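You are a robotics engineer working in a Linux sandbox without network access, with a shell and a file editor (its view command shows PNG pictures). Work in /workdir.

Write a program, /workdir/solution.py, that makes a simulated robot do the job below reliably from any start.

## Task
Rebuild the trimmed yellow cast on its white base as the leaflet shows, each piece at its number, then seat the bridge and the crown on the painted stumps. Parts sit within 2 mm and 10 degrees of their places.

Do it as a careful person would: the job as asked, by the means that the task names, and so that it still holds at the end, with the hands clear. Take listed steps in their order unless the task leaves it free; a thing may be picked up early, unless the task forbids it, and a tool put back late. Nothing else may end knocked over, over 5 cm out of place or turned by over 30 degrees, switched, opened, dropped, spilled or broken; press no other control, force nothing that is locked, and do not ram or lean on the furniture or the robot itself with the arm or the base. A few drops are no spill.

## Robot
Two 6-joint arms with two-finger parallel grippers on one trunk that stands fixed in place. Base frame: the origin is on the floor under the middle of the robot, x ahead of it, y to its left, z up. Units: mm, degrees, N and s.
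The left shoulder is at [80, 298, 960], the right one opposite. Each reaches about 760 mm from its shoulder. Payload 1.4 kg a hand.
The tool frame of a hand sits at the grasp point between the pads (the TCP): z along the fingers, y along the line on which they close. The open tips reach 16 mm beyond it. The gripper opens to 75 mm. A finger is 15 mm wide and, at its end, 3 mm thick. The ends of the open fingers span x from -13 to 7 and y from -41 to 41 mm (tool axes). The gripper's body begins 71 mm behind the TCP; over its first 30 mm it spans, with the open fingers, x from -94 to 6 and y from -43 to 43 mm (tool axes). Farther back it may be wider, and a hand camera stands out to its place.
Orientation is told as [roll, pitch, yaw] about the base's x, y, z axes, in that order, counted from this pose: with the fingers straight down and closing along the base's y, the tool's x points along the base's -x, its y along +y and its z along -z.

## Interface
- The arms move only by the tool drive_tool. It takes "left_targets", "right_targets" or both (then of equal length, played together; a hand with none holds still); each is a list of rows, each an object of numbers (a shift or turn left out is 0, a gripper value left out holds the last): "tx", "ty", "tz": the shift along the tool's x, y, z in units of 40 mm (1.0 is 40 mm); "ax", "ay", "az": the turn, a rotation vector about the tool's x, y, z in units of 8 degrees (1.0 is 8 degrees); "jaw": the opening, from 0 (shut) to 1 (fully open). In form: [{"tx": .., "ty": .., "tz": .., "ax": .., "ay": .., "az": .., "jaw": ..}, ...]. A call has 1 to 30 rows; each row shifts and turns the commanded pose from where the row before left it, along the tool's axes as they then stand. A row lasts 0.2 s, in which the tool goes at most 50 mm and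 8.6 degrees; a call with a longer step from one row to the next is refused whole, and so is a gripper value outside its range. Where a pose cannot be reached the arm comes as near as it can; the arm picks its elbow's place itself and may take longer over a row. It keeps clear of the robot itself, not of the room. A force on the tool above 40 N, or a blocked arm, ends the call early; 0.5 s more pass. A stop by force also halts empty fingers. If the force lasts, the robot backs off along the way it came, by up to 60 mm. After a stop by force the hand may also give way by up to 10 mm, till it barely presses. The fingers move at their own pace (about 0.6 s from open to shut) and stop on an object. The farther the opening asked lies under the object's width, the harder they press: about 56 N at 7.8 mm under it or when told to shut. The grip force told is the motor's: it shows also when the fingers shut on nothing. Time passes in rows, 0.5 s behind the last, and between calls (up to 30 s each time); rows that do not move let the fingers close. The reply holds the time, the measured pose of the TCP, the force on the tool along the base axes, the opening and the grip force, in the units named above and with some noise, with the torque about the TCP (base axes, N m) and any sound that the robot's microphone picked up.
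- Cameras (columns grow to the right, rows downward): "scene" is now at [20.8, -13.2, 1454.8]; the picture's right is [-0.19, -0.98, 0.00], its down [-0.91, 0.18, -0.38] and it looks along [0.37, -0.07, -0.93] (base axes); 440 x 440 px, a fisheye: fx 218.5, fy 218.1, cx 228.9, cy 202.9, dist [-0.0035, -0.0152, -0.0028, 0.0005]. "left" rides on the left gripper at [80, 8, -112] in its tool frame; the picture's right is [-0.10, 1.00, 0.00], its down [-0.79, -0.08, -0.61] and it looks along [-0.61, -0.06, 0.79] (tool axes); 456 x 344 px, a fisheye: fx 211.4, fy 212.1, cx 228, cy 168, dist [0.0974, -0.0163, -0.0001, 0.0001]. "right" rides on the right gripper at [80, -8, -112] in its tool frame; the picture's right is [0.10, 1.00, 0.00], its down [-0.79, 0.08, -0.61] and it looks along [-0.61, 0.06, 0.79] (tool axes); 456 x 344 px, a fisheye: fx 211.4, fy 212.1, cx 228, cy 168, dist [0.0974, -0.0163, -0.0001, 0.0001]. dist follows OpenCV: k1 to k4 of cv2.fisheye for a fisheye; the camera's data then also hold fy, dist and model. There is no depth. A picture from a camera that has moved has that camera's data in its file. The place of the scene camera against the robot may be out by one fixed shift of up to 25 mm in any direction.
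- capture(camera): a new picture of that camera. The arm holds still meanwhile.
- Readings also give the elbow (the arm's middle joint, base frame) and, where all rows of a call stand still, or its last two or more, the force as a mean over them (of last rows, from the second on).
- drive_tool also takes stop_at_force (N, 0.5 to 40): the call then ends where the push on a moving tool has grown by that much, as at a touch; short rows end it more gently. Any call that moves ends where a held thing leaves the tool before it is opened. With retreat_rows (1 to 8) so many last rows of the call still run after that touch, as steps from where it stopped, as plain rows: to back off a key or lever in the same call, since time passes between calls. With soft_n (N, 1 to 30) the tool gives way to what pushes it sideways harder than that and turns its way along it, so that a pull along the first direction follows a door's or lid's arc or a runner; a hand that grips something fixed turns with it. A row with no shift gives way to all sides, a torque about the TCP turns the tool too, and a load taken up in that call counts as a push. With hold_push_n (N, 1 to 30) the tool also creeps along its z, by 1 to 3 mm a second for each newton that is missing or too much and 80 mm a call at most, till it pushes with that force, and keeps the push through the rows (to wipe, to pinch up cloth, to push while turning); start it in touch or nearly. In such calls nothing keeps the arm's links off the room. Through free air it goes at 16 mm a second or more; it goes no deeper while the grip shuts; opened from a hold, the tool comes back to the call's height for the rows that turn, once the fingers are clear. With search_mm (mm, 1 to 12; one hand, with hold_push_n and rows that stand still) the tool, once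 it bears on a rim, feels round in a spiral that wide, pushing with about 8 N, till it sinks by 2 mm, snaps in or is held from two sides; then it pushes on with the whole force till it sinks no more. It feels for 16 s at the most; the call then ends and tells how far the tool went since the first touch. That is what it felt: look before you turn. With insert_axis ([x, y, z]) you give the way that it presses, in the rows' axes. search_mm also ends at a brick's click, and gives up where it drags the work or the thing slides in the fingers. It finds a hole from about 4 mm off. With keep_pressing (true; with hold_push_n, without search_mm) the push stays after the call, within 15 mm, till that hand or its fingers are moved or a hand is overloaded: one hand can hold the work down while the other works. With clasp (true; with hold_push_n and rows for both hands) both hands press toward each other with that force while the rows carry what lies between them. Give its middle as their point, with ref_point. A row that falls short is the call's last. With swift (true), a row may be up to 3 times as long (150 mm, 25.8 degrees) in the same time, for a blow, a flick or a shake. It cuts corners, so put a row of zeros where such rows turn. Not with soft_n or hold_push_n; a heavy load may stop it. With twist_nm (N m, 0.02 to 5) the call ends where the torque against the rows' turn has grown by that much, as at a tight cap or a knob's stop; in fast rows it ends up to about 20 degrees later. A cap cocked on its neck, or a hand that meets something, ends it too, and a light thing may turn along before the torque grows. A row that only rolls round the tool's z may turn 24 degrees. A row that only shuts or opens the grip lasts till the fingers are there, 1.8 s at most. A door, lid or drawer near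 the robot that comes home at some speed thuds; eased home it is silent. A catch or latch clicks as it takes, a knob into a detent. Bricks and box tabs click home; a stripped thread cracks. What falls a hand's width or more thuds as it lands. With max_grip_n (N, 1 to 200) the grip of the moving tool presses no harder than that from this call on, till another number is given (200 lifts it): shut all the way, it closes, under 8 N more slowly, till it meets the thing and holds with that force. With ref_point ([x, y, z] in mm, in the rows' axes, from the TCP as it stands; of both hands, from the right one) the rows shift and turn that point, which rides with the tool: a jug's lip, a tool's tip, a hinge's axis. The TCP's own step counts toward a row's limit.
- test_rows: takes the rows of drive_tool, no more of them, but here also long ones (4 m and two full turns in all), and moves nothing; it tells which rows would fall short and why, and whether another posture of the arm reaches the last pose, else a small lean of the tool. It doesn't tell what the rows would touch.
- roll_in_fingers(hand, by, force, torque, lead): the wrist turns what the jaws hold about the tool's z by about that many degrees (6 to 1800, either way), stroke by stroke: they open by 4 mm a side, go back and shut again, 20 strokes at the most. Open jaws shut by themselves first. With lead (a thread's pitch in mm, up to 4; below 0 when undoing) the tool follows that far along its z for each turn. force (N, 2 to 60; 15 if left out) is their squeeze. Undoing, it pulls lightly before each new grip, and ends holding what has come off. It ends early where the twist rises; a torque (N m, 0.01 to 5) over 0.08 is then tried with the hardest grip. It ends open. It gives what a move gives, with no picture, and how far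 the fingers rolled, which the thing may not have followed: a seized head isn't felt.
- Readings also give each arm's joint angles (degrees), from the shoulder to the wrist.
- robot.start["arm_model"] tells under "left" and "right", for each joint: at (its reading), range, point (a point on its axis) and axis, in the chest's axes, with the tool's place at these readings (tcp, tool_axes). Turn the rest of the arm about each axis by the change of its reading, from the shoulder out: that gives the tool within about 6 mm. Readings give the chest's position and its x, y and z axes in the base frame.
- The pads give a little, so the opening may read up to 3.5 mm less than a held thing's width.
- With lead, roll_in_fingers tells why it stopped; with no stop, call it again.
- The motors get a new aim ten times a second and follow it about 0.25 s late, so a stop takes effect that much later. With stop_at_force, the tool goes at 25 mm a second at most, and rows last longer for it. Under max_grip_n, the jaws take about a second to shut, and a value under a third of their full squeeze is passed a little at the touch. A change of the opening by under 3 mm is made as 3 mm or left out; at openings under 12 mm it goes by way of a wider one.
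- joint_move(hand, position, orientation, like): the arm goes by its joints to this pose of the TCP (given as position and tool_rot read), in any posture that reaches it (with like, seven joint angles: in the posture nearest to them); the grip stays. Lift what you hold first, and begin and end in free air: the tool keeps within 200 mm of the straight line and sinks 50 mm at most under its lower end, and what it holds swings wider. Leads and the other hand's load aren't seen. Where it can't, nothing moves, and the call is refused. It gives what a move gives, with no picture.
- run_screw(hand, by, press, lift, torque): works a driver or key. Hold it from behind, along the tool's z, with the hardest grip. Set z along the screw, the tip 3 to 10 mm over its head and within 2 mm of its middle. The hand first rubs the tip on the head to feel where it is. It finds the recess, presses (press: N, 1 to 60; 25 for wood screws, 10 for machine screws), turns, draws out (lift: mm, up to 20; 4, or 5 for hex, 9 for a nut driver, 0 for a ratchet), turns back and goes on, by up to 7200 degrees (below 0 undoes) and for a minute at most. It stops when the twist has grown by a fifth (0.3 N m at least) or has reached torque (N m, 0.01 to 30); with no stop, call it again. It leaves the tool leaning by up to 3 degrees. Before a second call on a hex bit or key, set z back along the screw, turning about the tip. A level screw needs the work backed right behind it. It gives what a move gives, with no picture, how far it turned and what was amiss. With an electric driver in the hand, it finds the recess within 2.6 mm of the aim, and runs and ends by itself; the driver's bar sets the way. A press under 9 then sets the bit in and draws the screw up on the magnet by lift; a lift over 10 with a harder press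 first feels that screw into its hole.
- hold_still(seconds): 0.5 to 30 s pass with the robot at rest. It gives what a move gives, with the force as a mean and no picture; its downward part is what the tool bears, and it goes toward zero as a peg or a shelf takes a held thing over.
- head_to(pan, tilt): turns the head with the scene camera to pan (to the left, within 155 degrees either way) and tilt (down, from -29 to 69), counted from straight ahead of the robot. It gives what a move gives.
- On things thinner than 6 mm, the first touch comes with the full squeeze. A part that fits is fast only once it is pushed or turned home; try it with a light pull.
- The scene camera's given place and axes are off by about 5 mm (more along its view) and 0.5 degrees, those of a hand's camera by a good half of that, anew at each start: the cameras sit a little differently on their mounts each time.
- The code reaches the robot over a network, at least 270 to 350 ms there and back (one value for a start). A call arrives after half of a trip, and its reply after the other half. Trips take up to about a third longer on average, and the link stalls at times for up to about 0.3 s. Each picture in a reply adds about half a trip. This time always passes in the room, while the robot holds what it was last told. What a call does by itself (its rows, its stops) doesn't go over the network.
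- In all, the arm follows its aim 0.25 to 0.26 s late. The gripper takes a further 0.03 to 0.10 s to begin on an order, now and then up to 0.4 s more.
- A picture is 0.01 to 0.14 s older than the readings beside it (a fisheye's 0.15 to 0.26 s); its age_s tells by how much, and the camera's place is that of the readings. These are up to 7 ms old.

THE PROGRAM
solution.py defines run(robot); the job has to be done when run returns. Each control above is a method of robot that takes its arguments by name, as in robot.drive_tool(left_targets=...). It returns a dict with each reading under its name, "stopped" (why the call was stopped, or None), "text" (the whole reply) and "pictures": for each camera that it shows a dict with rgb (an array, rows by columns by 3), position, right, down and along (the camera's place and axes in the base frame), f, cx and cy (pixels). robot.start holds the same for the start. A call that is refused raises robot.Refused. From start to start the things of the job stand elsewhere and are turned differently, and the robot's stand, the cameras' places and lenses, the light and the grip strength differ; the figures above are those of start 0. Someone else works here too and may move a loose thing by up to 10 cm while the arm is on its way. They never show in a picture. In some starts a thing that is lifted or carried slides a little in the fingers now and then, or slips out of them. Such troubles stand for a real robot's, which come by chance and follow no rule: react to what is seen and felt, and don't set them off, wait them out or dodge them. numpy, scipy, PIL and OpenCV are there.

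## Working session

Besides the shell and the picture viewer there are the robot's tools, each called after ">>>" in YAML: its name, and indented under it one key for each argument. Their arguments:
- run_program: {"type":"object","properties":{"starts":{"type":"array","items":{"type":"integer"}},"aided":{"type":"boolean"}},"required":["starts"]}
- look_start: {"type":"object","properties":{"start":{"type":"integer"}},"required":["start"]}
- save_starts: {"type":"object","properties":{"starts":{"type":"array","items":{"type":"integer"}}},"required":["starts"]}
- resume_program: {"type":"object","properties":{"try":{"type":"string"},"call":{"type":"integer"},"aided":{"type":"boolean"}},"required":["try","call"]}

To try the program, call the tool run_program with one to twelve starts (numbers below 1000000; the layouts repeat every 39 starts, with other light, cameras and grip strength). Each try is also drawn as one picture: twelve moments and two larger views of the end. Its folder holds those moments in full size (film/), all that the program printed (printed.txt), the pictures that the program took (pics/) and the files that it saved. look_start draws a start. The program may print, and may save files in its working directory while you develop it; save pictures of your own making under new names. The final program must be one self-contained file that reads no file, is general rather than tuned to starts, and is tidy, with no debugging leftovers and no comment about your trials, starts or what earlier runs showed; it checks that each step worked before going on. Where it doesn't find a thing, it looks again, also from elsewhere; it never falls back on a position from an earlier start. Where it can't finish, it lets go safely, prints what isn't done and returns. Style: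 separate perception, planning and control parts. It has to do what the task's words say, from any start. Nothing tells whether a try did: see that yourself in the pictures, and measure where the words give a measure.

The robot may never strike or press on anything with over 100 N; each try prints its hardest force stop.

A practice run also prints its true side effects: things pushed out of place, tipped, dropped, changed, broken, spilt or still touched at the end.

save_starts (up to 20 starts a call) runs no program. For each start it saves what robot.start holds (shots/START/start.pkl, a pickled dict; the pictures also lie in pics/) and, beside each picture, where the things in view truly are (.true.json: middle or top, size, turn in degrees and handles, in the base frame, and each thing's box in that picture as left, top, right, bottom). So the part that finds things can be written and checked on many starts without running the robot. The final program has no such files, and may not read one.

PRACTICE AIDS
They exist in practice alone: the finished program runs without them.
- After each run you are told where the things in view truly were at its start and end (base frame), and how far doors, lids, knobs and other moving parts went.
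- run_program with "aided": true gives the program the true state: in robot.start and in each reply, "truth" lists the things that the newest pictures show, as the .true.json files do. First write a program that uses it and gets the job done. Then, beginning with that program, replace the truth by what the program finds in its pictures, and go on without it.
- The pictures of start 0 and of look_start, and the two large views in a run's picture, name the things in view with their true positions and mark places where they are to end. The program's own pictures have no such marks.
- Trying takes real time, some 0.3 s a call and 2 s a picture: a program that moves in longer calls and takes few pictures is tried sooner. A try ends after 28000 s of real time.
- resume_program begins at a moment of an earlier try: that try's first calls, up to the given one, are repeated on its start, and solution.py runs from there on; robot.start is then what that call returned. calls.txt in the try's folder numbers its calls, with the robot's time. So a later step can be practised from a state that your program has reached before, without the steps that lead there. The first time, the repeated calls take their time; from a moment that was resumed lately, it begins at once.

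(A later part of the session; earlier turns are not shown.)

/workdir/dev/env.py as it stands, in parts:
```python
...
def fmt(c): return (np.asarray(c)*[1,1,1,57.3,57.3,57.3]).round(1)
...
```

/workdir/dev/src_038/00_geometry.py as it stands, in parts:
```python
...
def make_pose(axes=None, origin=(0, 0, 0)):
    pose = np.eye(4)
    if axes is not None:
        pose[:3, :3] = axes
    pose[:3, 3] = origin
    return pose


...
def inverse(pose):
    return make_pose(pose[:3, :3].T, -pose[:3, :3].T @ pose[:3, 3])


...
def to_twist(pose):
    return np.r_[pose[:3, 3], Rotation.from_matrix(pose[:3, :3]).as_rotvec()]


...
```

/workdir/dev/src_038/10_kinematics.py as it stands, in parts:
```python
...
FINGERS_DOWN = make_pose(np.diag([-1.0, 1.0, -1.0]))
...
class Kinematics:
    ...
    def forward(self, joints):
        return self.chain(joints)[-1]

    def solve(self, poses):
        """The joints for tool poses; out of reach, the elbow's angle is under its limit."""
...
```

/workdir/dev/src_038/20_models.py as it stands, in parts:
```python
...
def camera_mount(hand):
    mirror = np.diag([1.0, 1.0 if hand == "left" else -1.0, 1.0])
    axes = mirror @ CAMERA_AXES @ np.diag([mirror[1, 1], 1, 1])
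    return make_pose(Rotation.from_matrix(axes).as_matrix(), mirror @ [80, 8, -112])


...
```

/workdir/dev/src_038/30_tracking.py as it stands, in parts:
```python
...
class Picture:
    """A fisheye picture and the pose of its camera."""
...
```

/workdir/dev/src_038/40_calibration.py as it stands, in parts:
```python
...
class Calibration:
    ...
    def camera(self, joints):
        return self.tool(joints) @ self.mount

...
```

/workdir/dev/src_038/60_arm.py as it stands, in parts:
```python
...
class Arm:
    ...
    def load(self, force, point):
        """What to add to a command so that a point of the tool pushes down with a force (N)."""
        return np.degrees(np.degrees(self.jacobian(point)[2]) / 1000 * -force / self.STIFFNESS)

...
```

View /workdir/dev/a.png

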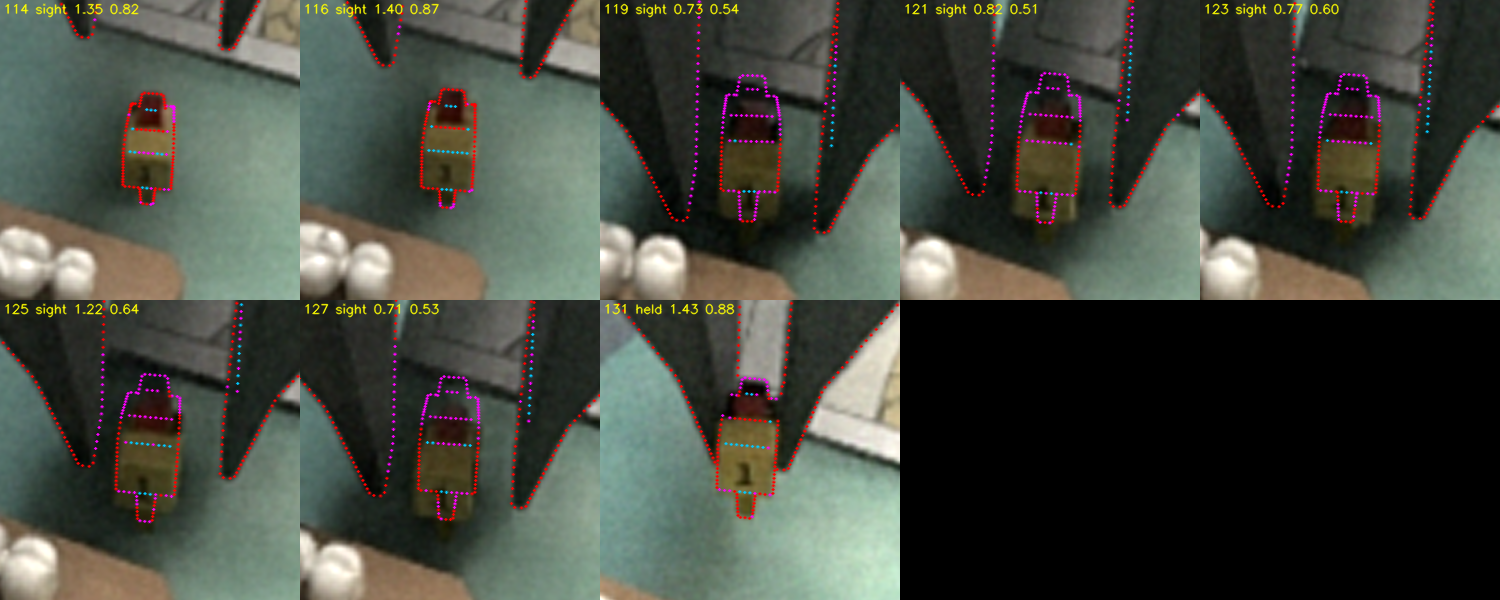

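```bash
cd /workdir && cat > dev/t_send.py <<'E'
exec(open("dev/env.py").read())
R={r:[e for e in pickle.load(open('runs/%s/log.pkl'%r,'rb')) if e['kind']=='send'] for r in sys.argv[1:]}
for r,L in R.items():
    print(r)
    for a,e in zip(L,L[1:]):
        if e['by']=='set_fingers' and len(e['commands'])==8:
            print(e['call'],e['hand'][0],a['by'],e['was'].round(0),'cmd-was',(e['commands'][-1]-e['was']).round(2)[1:4],'got',(e['now']-e['was']).round(2)[1:4],'between',(e['was']-a['now']).round(2)[1:4], 'last move',(a['now']-a['was']).round(1)[1:4])
E
python dev/t_send.py 038_start1 038_start3 038_start8
```

```text
038_start1
128 r nudge [ 41.  69.  47.  42.  82. -21.] cmd-was [-0.08  0.29 -0.43] got [-0.28 -0.08 -0.23] between [ 0.39 -0.12 -0.23] last move [-0.4  0.1  1.5]
166 r nudge [ 12.  34. 113.  30.  90. 104.] cmd-was [-0.43 -0.04  0.24] got [-0.41 -0.02  0.52] between [ 0.38 -0.01 -0.37] last move [-0.4 -0.   0.6]
038_start3
123 r nudge [22. 56. 73. 55. 77. 75.] cmd-was [-0.14  0.    0.15] got [-0.06 -0.26  0.26] between [ 0.04  0.27 -0.26] last move [-0.  -0.7  0.8]
163 l glide [ 35.  53.  80.  53. 104. -57.] cmd-was [-0.33  0.07 -0.01] got [ 0.08 -0.02 -0.01] between [-0.04 -0.09  0.16] last move [-1.2 -0.7  1.9]
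209 l nudge [ 21.  65.  52.  47.  83. -32.] cmd-was [-0.19 -0.01 -0.15] got [0.06 0.14 0.11] between [ 0.06 -0.16  0.15] last move [ 0.  -0.4  0.7]
237 l glide [ 28.  68.  50.  67. 105. -58.] cmd-was [ 0.02 -0.44  0.52] got [-0.09  0.34 -0.17] between [-0.11  0.12 -0.04] last move [-1.4 -0.2  1.3]
278 l nudge [ 43.  37. 103.  16.  95.   9.] cmd-was [-0.11 -0.1  -0.19] got [ 0.02  0.05 -0.29] between [-0.02 -0.06  0.09] last move [ 0.  -0.4  0.8]
327 r nudge [ 2. 65. 55. 59. 92. 67.] cmd-was [-0.1  -0.49  0.17] got [-0.06 -0.04 -0.03] between [ 0.    0.41 -0.38] last move [-0.  -0.5  0.2]
364 r nudge [ 13.  48.  84.  37. 112.  69.] cmd-was [-0.14 -0.48  0.35] got [-0.11 -0.19  0.32] between [ 0.1   0.19 -0.34] last move [-0.1 -0.3  0.7]
404 r nudge [14. 60. 64. 56. 91. 55.] cmd-was [-0.11 -0.19 -0.1 ] got [-0.08 -0.23  0.17] between [ 0.12  0.17 -0.19] last move [-0.1 -0.7  0.9]
436 r nudge [ 26.  52.  77.  54.  68. -91.] cmd-was [-0.11 -0.28  0.36] got [-0.14 -0.22  0.22] between [ 0.09  0.36 -0.34] last move [-0.1 -1.   0.7]
038_start8
127 l nudge [39. 59. 64. 32. 93. 13.] cmd-was [-0.15  0.01  0.07] got [-0.    0.03 -0.  ] between [ 0.07 -0.01  0.02] last move [-0.  -0.5 -0.1]
169 l nudge [ 11.  59.  67.  52.  87. -33.] cmd-was [-0.12 -0.34  0.21] got [-0.02 -0.36  0.19] between [-0.07  0.11 -0.08] last move [ 0.1  0.6 -0.4]
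197 l glide [ 17.  45.  90.  37. 109.  77.] cmd-was [-0.17 -0.09  0.15] got [-0.13  0.21  0.03] between [-0.   -0.   -0.04] last move [-1.6 -0.5  2.1]
239 l nudge [ 37.  51.  79.  26.  84. -10.] cmd-was [-0.09 -0.22 -0.1 ] got [ 0.05 -0.29  0.17] between [ 0.02 -0.12  0.16] last move [-0.  -0.3  0.3]
283 l nudge [34. 41. 98. 39. 87. -4.] cmd-was [-0.13 -0.05  0.07] got [ 0.07 -0.07  0.03] between [-0.09  0.1  -0.05] last move [ 0.1 -0.1 -0.6]
312 l glide [ 33.  47.  86.  48. 102. 104.] cmd-was [-0.25 -0.2   0.07] got [-0.03  0.07 -0.08] between [-0.01 -0.05  0.23] last move [-1.4 -0.4  1.8]
355 r nudge [ 25.  67.  48.  61. 111.  61.] cmd-was [-0.53  0.47 -0.33] got [-0.1  -0.16  0.17] between [ 0.37 -0.4   0.04] last move [ 0.  -0.9  1.3]
391 l nudge [32. 65. 52. 60. 87. 83.] cmd-was [-0.13 -0.11  0.2 ] got [-0.09 -0.26  0.49] between [ 0.06 -0.18  0.08] last move [-0.   1.1 -0.2]
430 l nudge [ 48.  54.  74.  50.  88. -26.] cmd-was [-0.1  -0.06 -0.15] got [ 0.09 -0.18  0.2 ] between [-0.11  0.17 -0.04] last move [ 0.1 -0.5  0.8]
472 l glide [ 43.  65.  57.  63.  89. -26.] cmd-was [ 0.02 -0.35  0.4 ] got [ 0.05 -0.05  0.02] between [-0.06  0.04 -0.  ] last move [-0.4  0.8 -0.6]
500 l glide [ 56.  59.  84.  42. 124. -80.] cmd-was [ 0.06 -0.56  0.57] got [ 0.13 -0.48  0.44] between [-0.18  0.29 -0.21] last move [-0.3  0.6 -0.3]
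533 l glide [37. 50. 80. 39. 87. -1.] cmd-was [-0.26 -0.01 -0.11] got [-0.14  0.4  -0.31] between [ 0.07 -0.2   0.17] last move [-1.6  0.1  1.7]
583 l nudge [ 25.  50.  81.  55.  90. -22.] cmd-was [-0.15 -0.04  0.01] got [ 0.02 -0.09  0.08] between [-0.01  0.01 -0.02] last move [ 0.  -0.1  0. ]
613 l nudge [ 37.  50.  82.  48. 102. 101.] cmd-was [-0.12 -0.1   0.17] got [-0.04  0.06  0.04] between [ 0.02 -0.04 -0.06] last move [-0.   0.1 -0.1]
664 r nudge [ 22.  63.  60.  26.  78. -16.] cmd-was [-0.16  0.16 -0.11] got [-0.28  0.27 -0.07] between [ 0.37 -0.4   0.13] last move [-0.3  0.9 -1.4]
693 l glide [32. 62. 61. 54. 87. 94.] cmd-was [-0.27  0.09  0.19] got [-0.12  0.04  0.16] between [ 0.08 -0.17  0.01] last move [-0.6  1.  -0.5]
```

```bash
cd /workdir && cat > dev/t_send2.py <<'E'
exec(open("dev/env.py").read())
for r in sys.argv[1:]:
    L=[e for e in pickle.load(open('runs/%s/log.pkl'%r,'rb')) if e['kind']=='send']
    for h in('left','right'):
        K=Kinematics(h); D=[];W=[]
        for a,e in zip(L,L[1:]):
            if a['hand']==e['hand']==h and e['call']-a['call']==2 and np.abs(e['was']-a['now']).max()>1e-6 and np.abs(e['was']-a['now']).max()<1.5:
                A,B=K.forward(a['now']),K.forward(e['was'])
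                D.append(fmt(to_twist(inverse(A)@B))); W.append((B-A)[:3,3])
        D=np.array(D);W=np.array(W)
        if len(D): print(r,h,len(D),'tool',np.median(D,0),D.std(0),'world',np.median(W,0),W.std(0))
for s in range(6):
    st=pickle.load(open('shots/%d/start.pkl'%s,'rb'))
    for h in('left','right'):
        T=make_pose(Rotation.from_euler('xyz',st[h+'_tool_rot'],degrees=True).as_matrix()@FINGERS_DOWN[:3,:3],st[h+'_position'])
        print(s,h,fmt(to_twist(inverse(camera_mount(h))@inverse(T)@Picture(st['pictures'][h]).camera)),end=' ')
    print()
E
python dev/t_send2.py 038_start1 038_start3 038_start8 037_start6
```

```text
038_start1 left 71 tool [-0.1 -0.1 -0.3  0.   0.1  0. ] [0.41 0.29 0.24 0.05 0.05 0.05] world [-0.03  0.06  0.5 ] [0.28 0.29 0.24]
038_start1 right 97 tool [0.9 0.4 2.2 0.  0.  0.1] [0.73 0.49 0.49 0.06 0.08 0.06] world [-0.11  0.72 -2.38] [0.46 0.5  0.45]
038_start3 left 92 tool [-0.35 -0.2  -0.1   0.    0.   -0.1 ] [0.44 0.26 0.25 0.06 0.06 0.04] world [-0.03 -0.4   0.35] [0.23 0.24 0.23]
038_start3 right 147 tool [ 1.  -0.2  1.3  0.   0.1  0. ] [0.7  0.68 0.32 0.05 0.06 0.05] world [-0.33 -0.41 -1.59] [0.28 0.31 0.22]
038_start8 left 178 tool [-0.1 -0.1  0.   0.   0.   0. ] [0.43 0.44 0.38 0.08 0.06 0.06] world [ 0.1  -0.11  0.09] [0.42 0.39 0.43]
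038_start8 right 44 tool [0.2 0.1 1.5 0.  0.1 0. ] [1.25 0.64 0.48 0.13 0.25 0.06] world [ 0.49  0.42 -1.38] [0.91 0.47 1.1 ]
037_start6 left 34 tool [-0.2 -0.4 -0.3  0.   0.   0. ] [0.53 0.42 0.5  0.09 0.12 0.05] world [ 0.38 -0.05  0.36] [0.44 0.44 0.53]
0 left [-0.   0.2 -0.   0.2  0.  -0.1] 0 right [ 0.6 -0.6  1.1  0.1 -0.1 -0. ] 
1 left [ 0.1  0.4 -0.2  0.  -0.   0.1] 1 right [ 1.1 -2.3  1.4  0.  -0.   0.1] 
2 left [-0.1 -0.2 -0.3 -0.  -0.1 -0. ] 2 right [ 0.5 -1.5  1.  -0.   0.  -0. ] 
3 left [-0.5  0.1 -0.2  0.1 -0.  -0. ] 3 right [-0.2 -1.9  0.6  0.  -0.  -0.1] 
4 left [-0.3  0.1 -0.6 -0.   0.1 -0.1] 4 right [-0.3 -1.5  0.8  0.   0.  -0.1] 
5 left [-0.5  0.1 -0.2  0.1 -0.  -0. ] 5 right [-0.7 -1.   1.2  0.1 -0.  -0. ] 
```

```bash
cd /workdir && cat > dev/t_send3.py <<'E'
exec(open("dev/env.py").read())
for r in sys.argv[1:]:
    L=[e for e in pickle.load(open('runs/%s/log.pkl'%r,'rb')) if e['kind']=='send']
    for h in('left','right'):
        K=Kinematics(h); D=[];W=[];P=[];Q=[]
        for a,e in zip(L,L[1:]):
            if a['hand']==e['hand']==h and a['by']=='glide' and e['call']-a['call']==2 and np.abs(e['was']-a['now']).max()>1e-6 and np.abs(e['was']-a['now']).max()<1.5:
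                c=a['commands'][-1]
                if c[1]<20: continue
                D.append((K.forward(a['now'])-K.forward(c))[:3,3]); W.append((K.forward(e['was'])-K.forward(c))[:3,3]); Q.append(e['was']-c); P.append(np.r_[K.forward(c)[:3,3],K.forward(c)[:3,0],K.forward(c)[:3,2]])
        D=np.array(D);W=np.array(W);P=np.array(P)
        if len(D)>12:
            X=np.c_[np.ones(len(P)),(P-P.mean(0))*[.01,.01,.01,1,1,1,1,1,1]]; B=np.linalg.lstsq(X,W-D,rcond=None)[0]
            print(r,h,len(D),'drive-cmd',D.mean(0),D.std(0),'look-cmd',W.mean(0),'joints',np.mean(Q,0),'resid',(W-D).std(0),(W-D-X@B).std(0))
for s in range(6):
    st=pickle.load(open('shots/%d/start.pkl'%s,'rb'))
    for h in('left','right'):
        K=Kinematics(h); q=np.array(st[h+'_joint angles']); q=np.r_[q[0]*K.side*(-1 if h=='left' else 1),q[1],q[3:]]
        T=make_pose(Rotation.from_euler('xyz',st[h+'_tool_rot'],degrees=True).as_matrix()@FINGERS_DOWN[:3,:3],st[h+'_position'])
        print(s,h,np.array(st[h+'_joint angles']),K.solve(T).round(2),K.solve(Picture(st['pictures'][h]).camera@inverse(camera_mount(h))).round(2),(Picture(st['pictures'][h]).camera@inverse(camera_mount(h))-T)[:3,3].round(1))
E
python dev/t_send3.py 038_start1 038_start3 038_start8
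```

```text
038_start1 left 71 drive-cmd [-0.15  1.5  -0.4 ] [1.28 1.37 3.19] look-cmd [-0.15  1.55  0.08] joints [-0.1  -0.24  0.37  0.02 -0.01 -0.05] resid [0.28 0.29 0.24] [0.19 0.21 0.21]
038_start1 right 84 drive-cmd [-1.11 -0.37 -0.53] [1.62 1.32 3.01] look-cmd [-1.22  0.42 -2.84] joints [ 0.11  0.05  0.55 -0.45  0.05  0.19] resid [0.47 0.46 0.43] [0.37 0.24 0.38]
038_start3 left 74 drive-cmd [-0.1  0.7 -0.1] [1.22 1.12 3.39] look-cmd [-0.13  0.35  0.28] joints [-0.04  0.03 -0.16  0.25 -0.04  0.1 ] resid [0.23 0.24 0.23] [0.19 0.2  0.2 ]
038_start3 right 121 drive-cmd [-0.43 -0.58 -0.63] [1.59 0.98 3.72] look-cmd [-0.78 -0.99 -2.24] joints [-0.04  0.06  0.34 -0.21  0.08 -0.06] resid [0.27 0.29 0.22] [0.18 0.24 0.17]
038_start8 left 129 drive-cmd [-0.47  0.39 -0.93] [1.2  1.   2.72] look-cmd [-0.34  0.32 -0.82] joints [-0.02  0.07  0.04  0.03  0.    0.  ] resid [0.38 0.42 0.36] [0.33 0.37 0.34]
038_start8 right 39 drive-cmd [-0.24 -0.63 -0.4 ] [1.84 1.08 3.89] look-cmd [ 0.29 -0.23 -1.75] joints [-0.01  0.31 -0.25  0.05  0.09  0.03] resid [0.97 0.5  1.17] [0.76 0.35 0.88]
0 left [  5.9  -0.5   0.  105.9  74.4  89.6   5.8] [  5.87  -0.54 105.93  74.38  89.62   5.77] [  5.84  -0.42 105.86  74.5   89.59   5.8 ] [-0.2  0.  -0.1]
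0 right [44.2 16.9  0.  85.6 77.2 89.5 43.9] [44.25 16.88 85.62 77.16 89.5  43.95] [44.28 17.05 85.74 77.01 89.46 44.02] [-0.1  0.4 -1.4]
1 left [32.1 17.2  0.  85.  77.5 89.9 31.8] [32.06 17.19 85.04 77.44 89.85 31.86] [32.06 17.24 84.88 77.59 89.9  31.77] [0.2 0.1 0.4]
1 right [-37.4   4.3   0.  100.9  74.4  90.7 -37.3] [-37.44   4.37 100.8   74.5   90.76 -37.24] [-37.44   4.11 101.65  73.95  90.73 -37.18] [-1.1  1.  -2.5]
2 left [30.  14.   0.  81.4 84.1 89.4 29.7] [29.94 14.01 81.44 84.11 89.44 29.74] [29.96 13.94 81.5  84.09 89.39 29.76] [-0.3 -0.2  0.2]
2 right [33.7 20.3  0.  81.2 79.4 90.  33.5] [33.74 20.35 81.19 79.45 90.06 33.54] [33.85 20.26 81.69 79.02 90.08 33.64] [-0.5  0.4 -1.6]
3 left [29.7 13.1  0.  90.5 76.1 89.6 29.4] [29.63 13.01 90.54 76.07 89.53 29.43] [29.69 13.04 90.47 76.14 89.46 29.51] [-0.3 -0.5  0.1]
3 right [-32.2   5.3   0.  100.2  74.6  90.6 -32. ] [-32.16   5.31 100.11  74.66  90.64 -31.96] [-32.31   5.15 100.66  74.26  90.69 -32.15] [-1.1 -0.4 -1.7]
4 left [  9.    3.4   0.  101.6  74.9  89.9   8.9] [  8.99   3.41 101.57  74.89  89.82   8.89] [  9.01   3.34 101.53  74.99  89.85   9.01] [-0.3 -0.   0.5]
4 right [-19.9   6.4   0.   99.2  74.6  90.6 -19.7] [-19.9    6.35  99.21  74.55  90.57 -19.7 ] [-19.97   6.24  99.71  74.17  90.63 -19.84] [-0.7 -0.4 -1.6]
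5 left [-7.8  9.3  0.  94.8 75.5 89.6 -8.4] [-7.8   9.3  94.77 75.48 89.63 -8.4 ] [-7.7   9.29 94.76 75.57 89.61 -8.32] [-0.3 -0.6  0.2]
5 right [-16.1   6.8   0.   98.6  74.6  90.6 -15.9] [-16.18   6.67  98.7   74.56  90.6  -15.88] [-16.29   6.77  98.98  74.26  90.66 -15.99] [-0.1 -0.8 -1.7]
```

```bash
cd /workdir && cat > solution.py <<'E'
def run(robot):
    r = robot.capture(camera="right")
    print(list(r), r["text"][:300])
    r = robot.hold_still(seconds=0.5)
    print(list(r))
E
```

```text
(no output)
```

>>> run_program:
  starts: [0]
  aided: true

```text
start 0: the program ran to its end; ended at 2 s after 2 calls; force stops 0; side effects: none; picture: runs/039_start0/film.png
truly, at the start (base frame, mm): white cast base middle [465.0, 83.0, 767.0], turned -34.0 degrees; gap piece middle [518.0, 201.0, 751.0], turned -60.0 degrees; blue die middle [478.0, 254.0, 754.0], turned 89.0 degrees; short front piece middle [363.0, 137.0, 760.0], turned -41.0 degrees; long front piece middle [358.0, 9.0, 755.0], turned 125.0 degrees; green die middle [274.0, 50.0, 754.0], turned 173.0 degrees; molar piece middle [435.0, -38.0, 745.0], turned 65.0 degrees; porcelain bridge middle [412.0, 196.0, 766.0], turned -41.0 degrees; wooden die rack middle [362.0, 137.0, 753.0], turned -41.0 degrees; wooden die rack middle [589.0, 34.0, 753.0], turned -46.0 degrees; bur stand middle [603.0, -130.0, 751.0], turned -45.0 degrees; cast leaflet middle [703.0, 215.0, 873.0], turned -45.0 degrees; black sanding drum middle [669.0, -25.0, 767.0], turned -45.0 degrees
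truly, at the end (base frame, mm): white cast base middle [465.0, 83.0, 767.0], turned -34.0 degrees; gap piece middle [518.0, 201.0, 751.0], turned -60.0 degrees; blue die middle [478.0, 254.0, 754.0], turned 89.0 degrees; short front piece middle [363.0, 137.0, 760.0], turned -41.0 degrees; long front piece middle [358.0, 9.0, 755.0], turned 125.0 degrees; green die middle [274.0, 50.0, 754.0], turned 173.0 degrees; molar piece middle [435.0, -38.0, 745.0], turned 65.0 degrees; porcelain bridge middle [412.0, 196.0, 766.0], turned -41.0 degrees; wooden die rack middle [362.0, 137.0, 753.0], turned -41.0 degrees; wooden die rack middle [589.0, 34.0, 753.0], turned -46.0 degrees; bur stand middle [603.0, -130.0, 751.0], turned -45.0 degrees; cast leaflet middle [703.0, 215.0, 873.0], turned -45.0 degrees; black sanding drum middle [669.0, -25.0, 767.0], turned -45.0 degrees
['stopped', 'text', 'taken', 'truth', 'pictures'] taken
['stopped', 'text', 'time', 'left_position', 'left_tool_rot', 'left_contact_force', 'left_mean force', 'left_ft_torque', 'left_width', 'left_grip_force', 'left_joint angles', 'left_elbow', 'right_position', 'right_tool_rot', 'right_contact_force', 'right_mean force', 'right_ft_torque', 'right_width', 'right_grip_force', 'right_joint angles', 'right_elbow', 'chest position', 'chest axes', 'head pan, tilt', 'truth', 'pictures']
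```

```bash
cd /workdir && cat src/47_following.py src/30_tracking.py | sed -n 1,400p
```

```text
# ======================================================================================
# Perception: following a part into the fingers and onto its seat.
# ======================================================================================

def in_frame(view, frame, more=()):
    """A view in another frame, with more bodies that may hide things."""
    bodies = [(shape, inverse(frame) @ pose) for shape, pose in list(view.others) + list(more)]
    return replace(view, camera=inverse(frame) @ view.camera, others=bodies)


def track_held(view, part, held, down):
    """Fits a held part in a view in the tool's frame. Returns the fit, its score, and whether the part has slid.

    One view hardly tells how far off a part is, or how it is pitched. So only a shift across the
    line of sight shows a slide, which is taken to go mostly downward.
    """
    steady = fit_shape(part.shape, held, information((0.4, 0.4, 0.4), (1.0, 0.6, 2.0)), [view], (3, 2))
    options = [(agreement(part, steady, [view]), 0.0, steady)]
    across, down = unit(np.cross((0, 1, 0), apply(held, part.middle) - view.camera[:3, 3])), unit(down * [1, 0, 1])
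    spread = np.diag([1.0, 0.3, 1.0]) + 9 * np.outer(down, down)
    prior = information(1.0, (1.0, 0.6, 2.0))
    prior[:3, :3] = np.linalg.inv(spread)
    for slide, angle in itertools.product((0, -3, 3, -6, 6), (0,) if steady.support > 0.35 or part is CROWN else (0, -14, 14, -28, 28)):
        turned = shift(*PAD_MIDDLE) @ turn("y", angle) @ shift(*-PAD_MIDDLE) @ held
        guess = shift(*slide * spread @ across / (across @ spread @ across)) @ turned
        fit = fit_shape(part.shape, guess, prior, [view], (4, 3, 2), turned)
        seen = abs(change_between(held, fit.pose)[:3] @ across)
        score = agreement(part, fit, [view]) if seen > 1.2 or angle else 0.0
        if score > 0.8:
            options.append((score, 0.1 + 0.01 * seen + 0.25 * bool(angle), fit))
    score, doubt, fit = max(options, key=lambda option: option[0] - option[1])
    note(kind='held',steady=(steady.support,options[0][0],change_between(held,steady.pose)),free=[(s,d,f.support,change_between(held,f.pose)) for s,d,f in options[1:]]) #DEV
    return fit, score, doubt > 0


def fit_seated(views, base, part, seated):
    """Fits a part where it should sit. Returns its pose in the frame of its seat, and how well that agrees."""
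    others, local = [other for other in seated if other is not part], []
    for view in (replace(view, steadiness=information(1e-3, 1e-3)) for view in views):
        fit = follow_base(in_frame(view, np.eye(4), [(part.shape, base @ part.seat)]), base, others, 3.5)
        if fit.support > 0.5:
            local.append(in_frame(view, fit.pose @ part.seat, [(cast_shape(tuple(others)), fit.pose)]))
            local[-1].steadiness = information(0.04, 0.1)
    if not local:
        raise BaseMoved("the base is not where it was")
    prior = information((0.02, 0.02, 2.0), (0.3, 2.0 if part is BRIDGE else 0.3, 0.3))
    fits = [fit_shape(part.shape, shift(0, 0, height), prior, local, (4, 3, 2)) for height in np.linspace(0, part.entry, 4)]
    scores = [agreement(part, fit, local) - 0.004 * fit.pose[2, 3] for fit in fits]
    return fits[np.argmax(scores)].pose, max(scores)


def sits_right(offset, score, height=1.1, angle=7.0):
    """Whether a fit on its seat shows a part there, no higher or more askew than that."""
    return score > 0.85 and offset[2, 3] < height and separation(np.eye(4), offset)[1] < angle


# ======================================================================================
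# Perception: pictures, and the fit of a known shape to their edges.
# ======================================================================================

# Middle and spread of log(red / green) and log(blue / green), for each kind of surface.
CHROMA = {
    "yellow": ((0.11, -0.74), (0.15, 0.30)),
    "white": ((0.01, -0.02), (0.09, 0.11)),
    "porcelain": ((0.05, -0.10), (0.10, 0.15)),
    "bench": ((-0.20, -0.10), (0.10, 0.11)),
    "wood": ((0.21, -0.25), (0.09, 0.11)),
    "red": ((1.00, -0.20), (0.55, 0.30)),
    "green": ((-0.80, -0.50), (0.42, 0.28)),
    "blue": ((-0.50, 0.55), (0.35, 0.35)),
}


def likeness(rgb, material):
    """How far colours look like that surface, from 0 to 1; strong light bleaches the yellow."""
    middle, spread = CHROMA[material]
    rgb = np.maximum(rgb, 0) + 4
    red, blue = (np.log(rgb[..., channel] / rgb[..., 1]) - due for channel, due in zip((0, 2), middle))
    if material == "yellow":
        bleached = np.clip((rgb[..., 1] - 195) / 35, 0, 1)
        blue = np.minimum(blue, 0) + np.maximum(blue - 0.3 * bleached, 0) * (1 + 0.5 * bleached)
    off = (red / spread[0]) ** 2 + (blue / spread[1]) ** 2
    darkest = 20 if np.hypot(*middle) < 0.5 else 8
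    return np.clip((rgb.max(-1) - darkest) / 16, 0, 1) / (1 + (off / 1.2) ** 2)


class Picture:
    """A fisheye picture and the pose of its camera."""

    def __init__(self, data, white=(1, 1, 1)):
        self.rgb = np.asarray(data["rgb"], np.float32) / np.float32(white)
        self.focal = np.array([data["f"], data["fy"]])
        self.centre = np.array([data["cx"], data["cy"]])
        self.distortion = list(data["dist"])[::-1] + [1.0]
        axes = np.array([data["right"], data["down"], data["along"]]).T
        self.camera = make_pose(Rotation.from_matrix(axes).as_matrix(), data["position"])
        self.bright = max(np.percentile(self.rgb[::4, ::4].max(-1), 90), 140)
        self.joints = None
        self.opening = None
        self._maps = {}

    def balanced(self, white):
        self.rgb, self._maps = self.rgb / np.float32(white), {}
        return self

    def pixels(self, points):
        """Where points of the camera's frame show."""
        across = np.hypot(points[..., 0], points[..., 1]) + 1e-9
        angle = np.minimum(np.arctan2(across, points[..., 2]), 1.7)
        scale = angle * np.polyval(self.distortion, angle ** 2) / across
        return points[..., :2] * scale[..., None] * self.focal + self.centre

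    def rays(self, pixels):
        """The unit rays through pixels, in the camera's frame."""
        plane = (np.asarray(pixels, float) - self.centre) / self.focal
        radius = angle = np.hypot(plane[..., 0], plane[..., 1]) + 1e-9
        for _ in range(6):
            angle = radius / np.polyval(self.distortion, angle ** 2)
        return np.concatenate([plane * (np.sin(angle) / radius)[..., None], np.cos(angle)[..., None]], -1)

    def project(self, points):
        return self.pixels(apply(inverse(self.camera), points))

    def on_level(self, pixels, height):
        """Where the rays through pixels meet a level plane."""
        rays = self.rays(pixels) @ self.camera[:3, :3].T
        return self.camera[:3, 3] + rays * (height - self.camera[2, 3]) / np.minimum(rays[..., 2:], -1e-6)

    def covers(self, pixels, border=3):
        size = np.array(self.rgb.shape[1::-1])
        return (((pixels >= border) & (pixels <= size - 1 - border)).all(-1)
                & (np.linalg.norm(pixels - self.centre, axis=-1) < 228 - border))

    def sample(self, pixels, image=None, interpolation=cv2.INTER_LINEAR):
        image = self.rgb if image is None else image
        grid = np.asarray(pixels, np.float32).reshape(-1, pixels.shape[-2], 2)
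        values = cv2.remap(image, grid, None, interpolation)
        return values.reshape(pixels.shape[:-1] + image.shape[2:])

    def map_of(self, material):
        if material not in self._maps:
            self._maps[material] = likeness(cv2.GaussianBlur(self.rgb, (0, 0), 0.6), material).astype(np.float32)
        return self._maps[material]


def nudged(pose, change):
    """The pose shifted, and turned about its own origin, along the axes of its parent frame."""
    return make_pose(from_twist(change)[:3, :3] @ pose[:3, :3], pose[:3, 3] + change[:3])


def change_between(a, b):
    return np.r_[b[:3, 3] - a[:3, 3], Rotation.from_matrix(b[:3, :3] @ a[:3, :3].T).as_rotvec()]


def information(shifts, turns):
    """The information matrix of independent spreads in mm and in degrees."""
    return np.diag(np.r_[np.broadcast_to(shifts, 3), np.radians(np.broadcast_to(turns, 3))] ** -2.0)


@dataclass
class View:
    """A picture, with its camera and the bodies that may hide things, in the frame of a fit."""
    picture: Picture
    camera: np.ndarray
    others: list = field(default_factory=list)
    steadiness: np.ndarray = field(default_factory=lambda: information(1e-3, 1e-3))
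    shaded: bool = False

    def gloom(self, rgb):
        """How far colours are too dark to tell anything, if the thing sought is in the hand's shade."""
        return np.clip(4 - 12 * rgb.max(-1) / self.picture.bright, 0, 1) * self.shaded

    def meets(self, bodies, pixels):
        """The distance to the first of the bodies along each pixel's ray, its material and part."""
        rays = self.picture.rays(pixels) @ self.camera[:3, :3].T
        nearest = np.full(len(rays), np.inf)
        material, part = np.full(len(rays), "", "U8"), np.full(len(rays), -1)
        for index, (shape, pose) in enumerate(bodies):
            distance, which = shape.cast(apply(inverse(pose), self.camera[:3, 3]), rays @ pose[:3, :3])
            nearer = distance < nearest
            nearest[nearer] = distance[nearer]
            material[nearer] = np.array(shape.materials)[which[nearer]]
            part[nearer] = which[nearer] if index == 0 else -1
        return nearest, material, part


class Edges:
    """The edges that a view shows within some pixels of those of a shape at a guessed pose."""

    STEP, PEAKS, NOISE, CLUTTER = 0.5, 3, 0.3, 0.06

    def __init__(self, view, shape, pose, reach):
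        self.view, self.shape = view, shape
        self._choose(pose)
        self.offsets = np.zeros((len(self.index), self.PEAKS))
        self.scores = np.zeros((len(self.index), self.PEAKS))
        if len(self.index):
            self._measure(reach)

    def _pixels(self, pose, points):
        return self.view.picture.pixels(apply(inverse(self.view.camera) @ pose, points))

    def _choose(self, pose):
        """Keeps the outline, the sharp creases and the marks, as far as nothing hides them."""
        shape, picture = self.shape, self.view.picture
        sight = apply(inverse(pose), self.view.camera[:3, 3]) - shape.points
        facing = np.stack([(normal * unit(sight)).sum(1) for normal in (shape.n1, shape.n2)])
        outline = (facing[0] > 0) != (facing[1] > 0)
        mark = (shape.part < 0) & (facing[0] > 0.15)
        crease = (facing.min(0) > 0.15) & shape.sharp
        index = np.flatnonzero((outline | mark | crease) & (shape.material != "hidden"))
        points, tangent = shape.points[index], shape.tangent[index]
        distance = np.linalg.norm(sight[index], axis=1)
        pixels = self._pixels(pose, points)
        along = (self._pixels(pose, points + 0.1 * tangent) - pixels) / 0.1
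        outward = np.where(mark[index, None], np.cross(tangent, shape.n1[index]), (shape.n1 + shape.n2)[index])
        normal = unit(along)[:, ::-1] * [1, -1]
        normal *= np.sign(((self._pixels(pose, points + 0.1 * outward) - pixels) * normal).sum(1))[:, None]
        bodies = [(shape, pose)] + self.view.others
        probes = np.vstack([pixels - 0.5 * normal, pixels + 1.2 * normal])
        depth, material, part = (np.split(a, 2) for a in self.view.meets(bodies, probes))
        own = np.where(mark[index], part[0], shape.part[index])
        hidden = [(depth[k] < distance - 1.5) & ((part[k] != own) | (part[k] < 0)) for k in (0, 1)]
        scale = np.linalg.norm(along, axis=1)
        keep = ~hidden[0] & ~hidden[1] & picture.covers(pixels)
        keep &= outline[index] | (shape.to_corner[index] * scale > 0.8)
        self.index, self.pixels, self.normal = index[keep], pixels[keep], normal[keep]
        self.material, self.behind = shape.material[self.index], material[1][keep]
        self.faint = self.material == self.behind
        self.weight = np.minimum(shape.length[self.index] * scale[keep] / 2, 1) * np.where(self.faint, 0.5, 1)

    def _measure(self, reach):
        """Finds the steps in colour across each edge, and rates them by the colours on their sides."""
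        steps = np.arange(-reach - 2, reach + 2.01, self.STEP)
        lines = self.pixels[:, None] + steps[:, None] * self.normal[:, None]
        side = 0.7 * self.normal[:, None, ::-1] * [1, -1]
        profile = sum(self.view.picture.sample(lines + k * side, interpolation=cv2.INTER_CUBIC) for k in (-1, 0, 1)) / 3
        slope = np.sqrt(((profile[:, 2:] - profile[:, :-2]) ** 2).mean(2))
        before, height, after = slope[:, 1:-3], slope[:, 2:-2], slope[:, 3:-1]
        inside, outside = profile[:, :-6], profile[:, 6:]
        contrast = height / (2.0 + 0.03 * profile[:, 3:-3].mean(2))
        score = (height > before) * (height >= after) * contrast ** 2 / (1 + contrast ** 2)
        for material in np.unique(self.material):
            rows = self.material == material
            if material in CHROMA:
                alike = likeness(outside[rows], material)
                dark = self.view.gloom(inside[rows]) * (outside[rows].sum(2) > inside[rows].sum(2))
                score[rows] *= 0.08 + 0.92 * np.maximum(likeness(inside[rows], material), 0.7 * dark)
                if material != "white":
                    score[rows] *= 1 - 0.8 * np.where(self.faint[rows, None], 1 - alike, alike)
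                else:
                    brighter = inside[rows].mean(2) / (inside[rows].mean(2) + outside[rows].mean(2) + 1)
                    score[rows] *= np.clip(3 * brighter - 0.5, 0.1, 1)
            else:
                score[rows] *= outside[rows].sum(2) > inside[rows].sum(2)
        offsets = steps[3:-3] + self.STEP * np.clip(0.5 * (before - after) / (before - 2 * height + after - 1e-6), -1, 1)
        best = np.argsort(-score * np.exp(-0.5 * (offsets / reach) ** 2), axis=1)[:, :self.PEAKS]
        self.offsets, self.scores = np.take_along_axis(offsets, best, 1), np.take_along_axis(score, best, 1)

    def misses(self, pose, tolerance):
        """For each edge point: how far it is from the picture's edge, and how surely that is its own."""
        moved = ((self._pixels(pose, self.shape.points[self.index]) - self.pixels) * self.normal).sum(1)
        gaps = self.offsets - moved[:, None]
        belief = self.scores * np.exp(-0.5 * (gaps / tolerance) ** 2)
        total = belief.sum(1)
        return (belief * gaps).sum(1) / (total + 1e-12), total / (total + self.CLUTTER), total

    def slopes(self, pose):
        """How each edge point moves across its edge as it shifts along the axes of the fit."""
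        points = apply(pose, self.shape.points[self.index])
        probes = points + np.vstack([np.zeros(3), 0.01 * np.eye(3)])[:, None]
        pixels = self._pixels(np.eye(4), probes)
        return ((pixels[1:] - pixels[0]) * self.normal).sum(2).T / 0.01, points - pose[:3, 3]

    def equations(self, pose, tolerance):
        gaps, sureness, _ = self.misses(pose, tolerance)
        slopes, arms = self.slopes(pose)
        jacobian = np.c_[slopes, np.cross(arms, slopes)]
        weighted = jacobian.T * self.weight * sureness / max(self.NOISE, 0.6 * tolerance) ** 2
        return weighted @ jacobian, weighted @ gaps

    def support(self, pose):
        """The length of the clear edges that were found, and of those that should show."""
        clear = self.weight * ~self.faint
        return clear @ np.minimum(self.misses(pose, 0.6)[2] / 0.4, 1), clear.sum()


@dataclass
class Fit:
    pose: np.ndarray
    information: np.ndarray
    support: float
    evidence: float
    poses: list


def fit_shape(shape, guess, prior, views, reaches=(5, 3, 2, 2), expected=None, shifts=0):
    """The pose at which the shape's edges lie on those of the views.

    prior is the information that the expected pose (by default the guess) carries. Each view
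    may see the shape a little off the common pose, as far as its steadiness allows; shifts
    are first guesses of that.
    """
    pose, expected = guess, guess if expected is None else expected
    slack = np.zeros((len(views), 6))
    slack[:, :3] = shifts
    for reach in reaches:
        edges = [Edges(view, shape, nudged(pose, own), reach) for view, own in zip(views, slack)]
        for tolerance in np.maximum(reach * np.array([0.55, 0.4, 0.3, 0.22]), 0.45):
            total, pull, terms = prior.copy(), prior @ change_between(pose, expected), []
            for view, found, own in zip(views, edges, slack):
                hessian, gradient = found.equations(nudged(pose, own), tolerance)
                give = np.linalg.inv(hessian + view.steadiness)
                rest = give @ (gradient - view.steadiness @ own)
                total += hessian - hessian @ give @ hessian
                pull += gradient - hessian @ rest
                terms.append((rest, give @ hessian))
            step = np.linalg.solve(total, pull)
            pose = nudged(pose, step)
            slack += [rest - coupling @ step for rest, coupling in terms]
    poses = [nudged(pose, own) for own in slack]
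    found, due = np.sum([e.support(own) for e, own in zip(edges, poses)], axis=0)
    return Fit(pose, total, found / (due + 1), found, poses)
```

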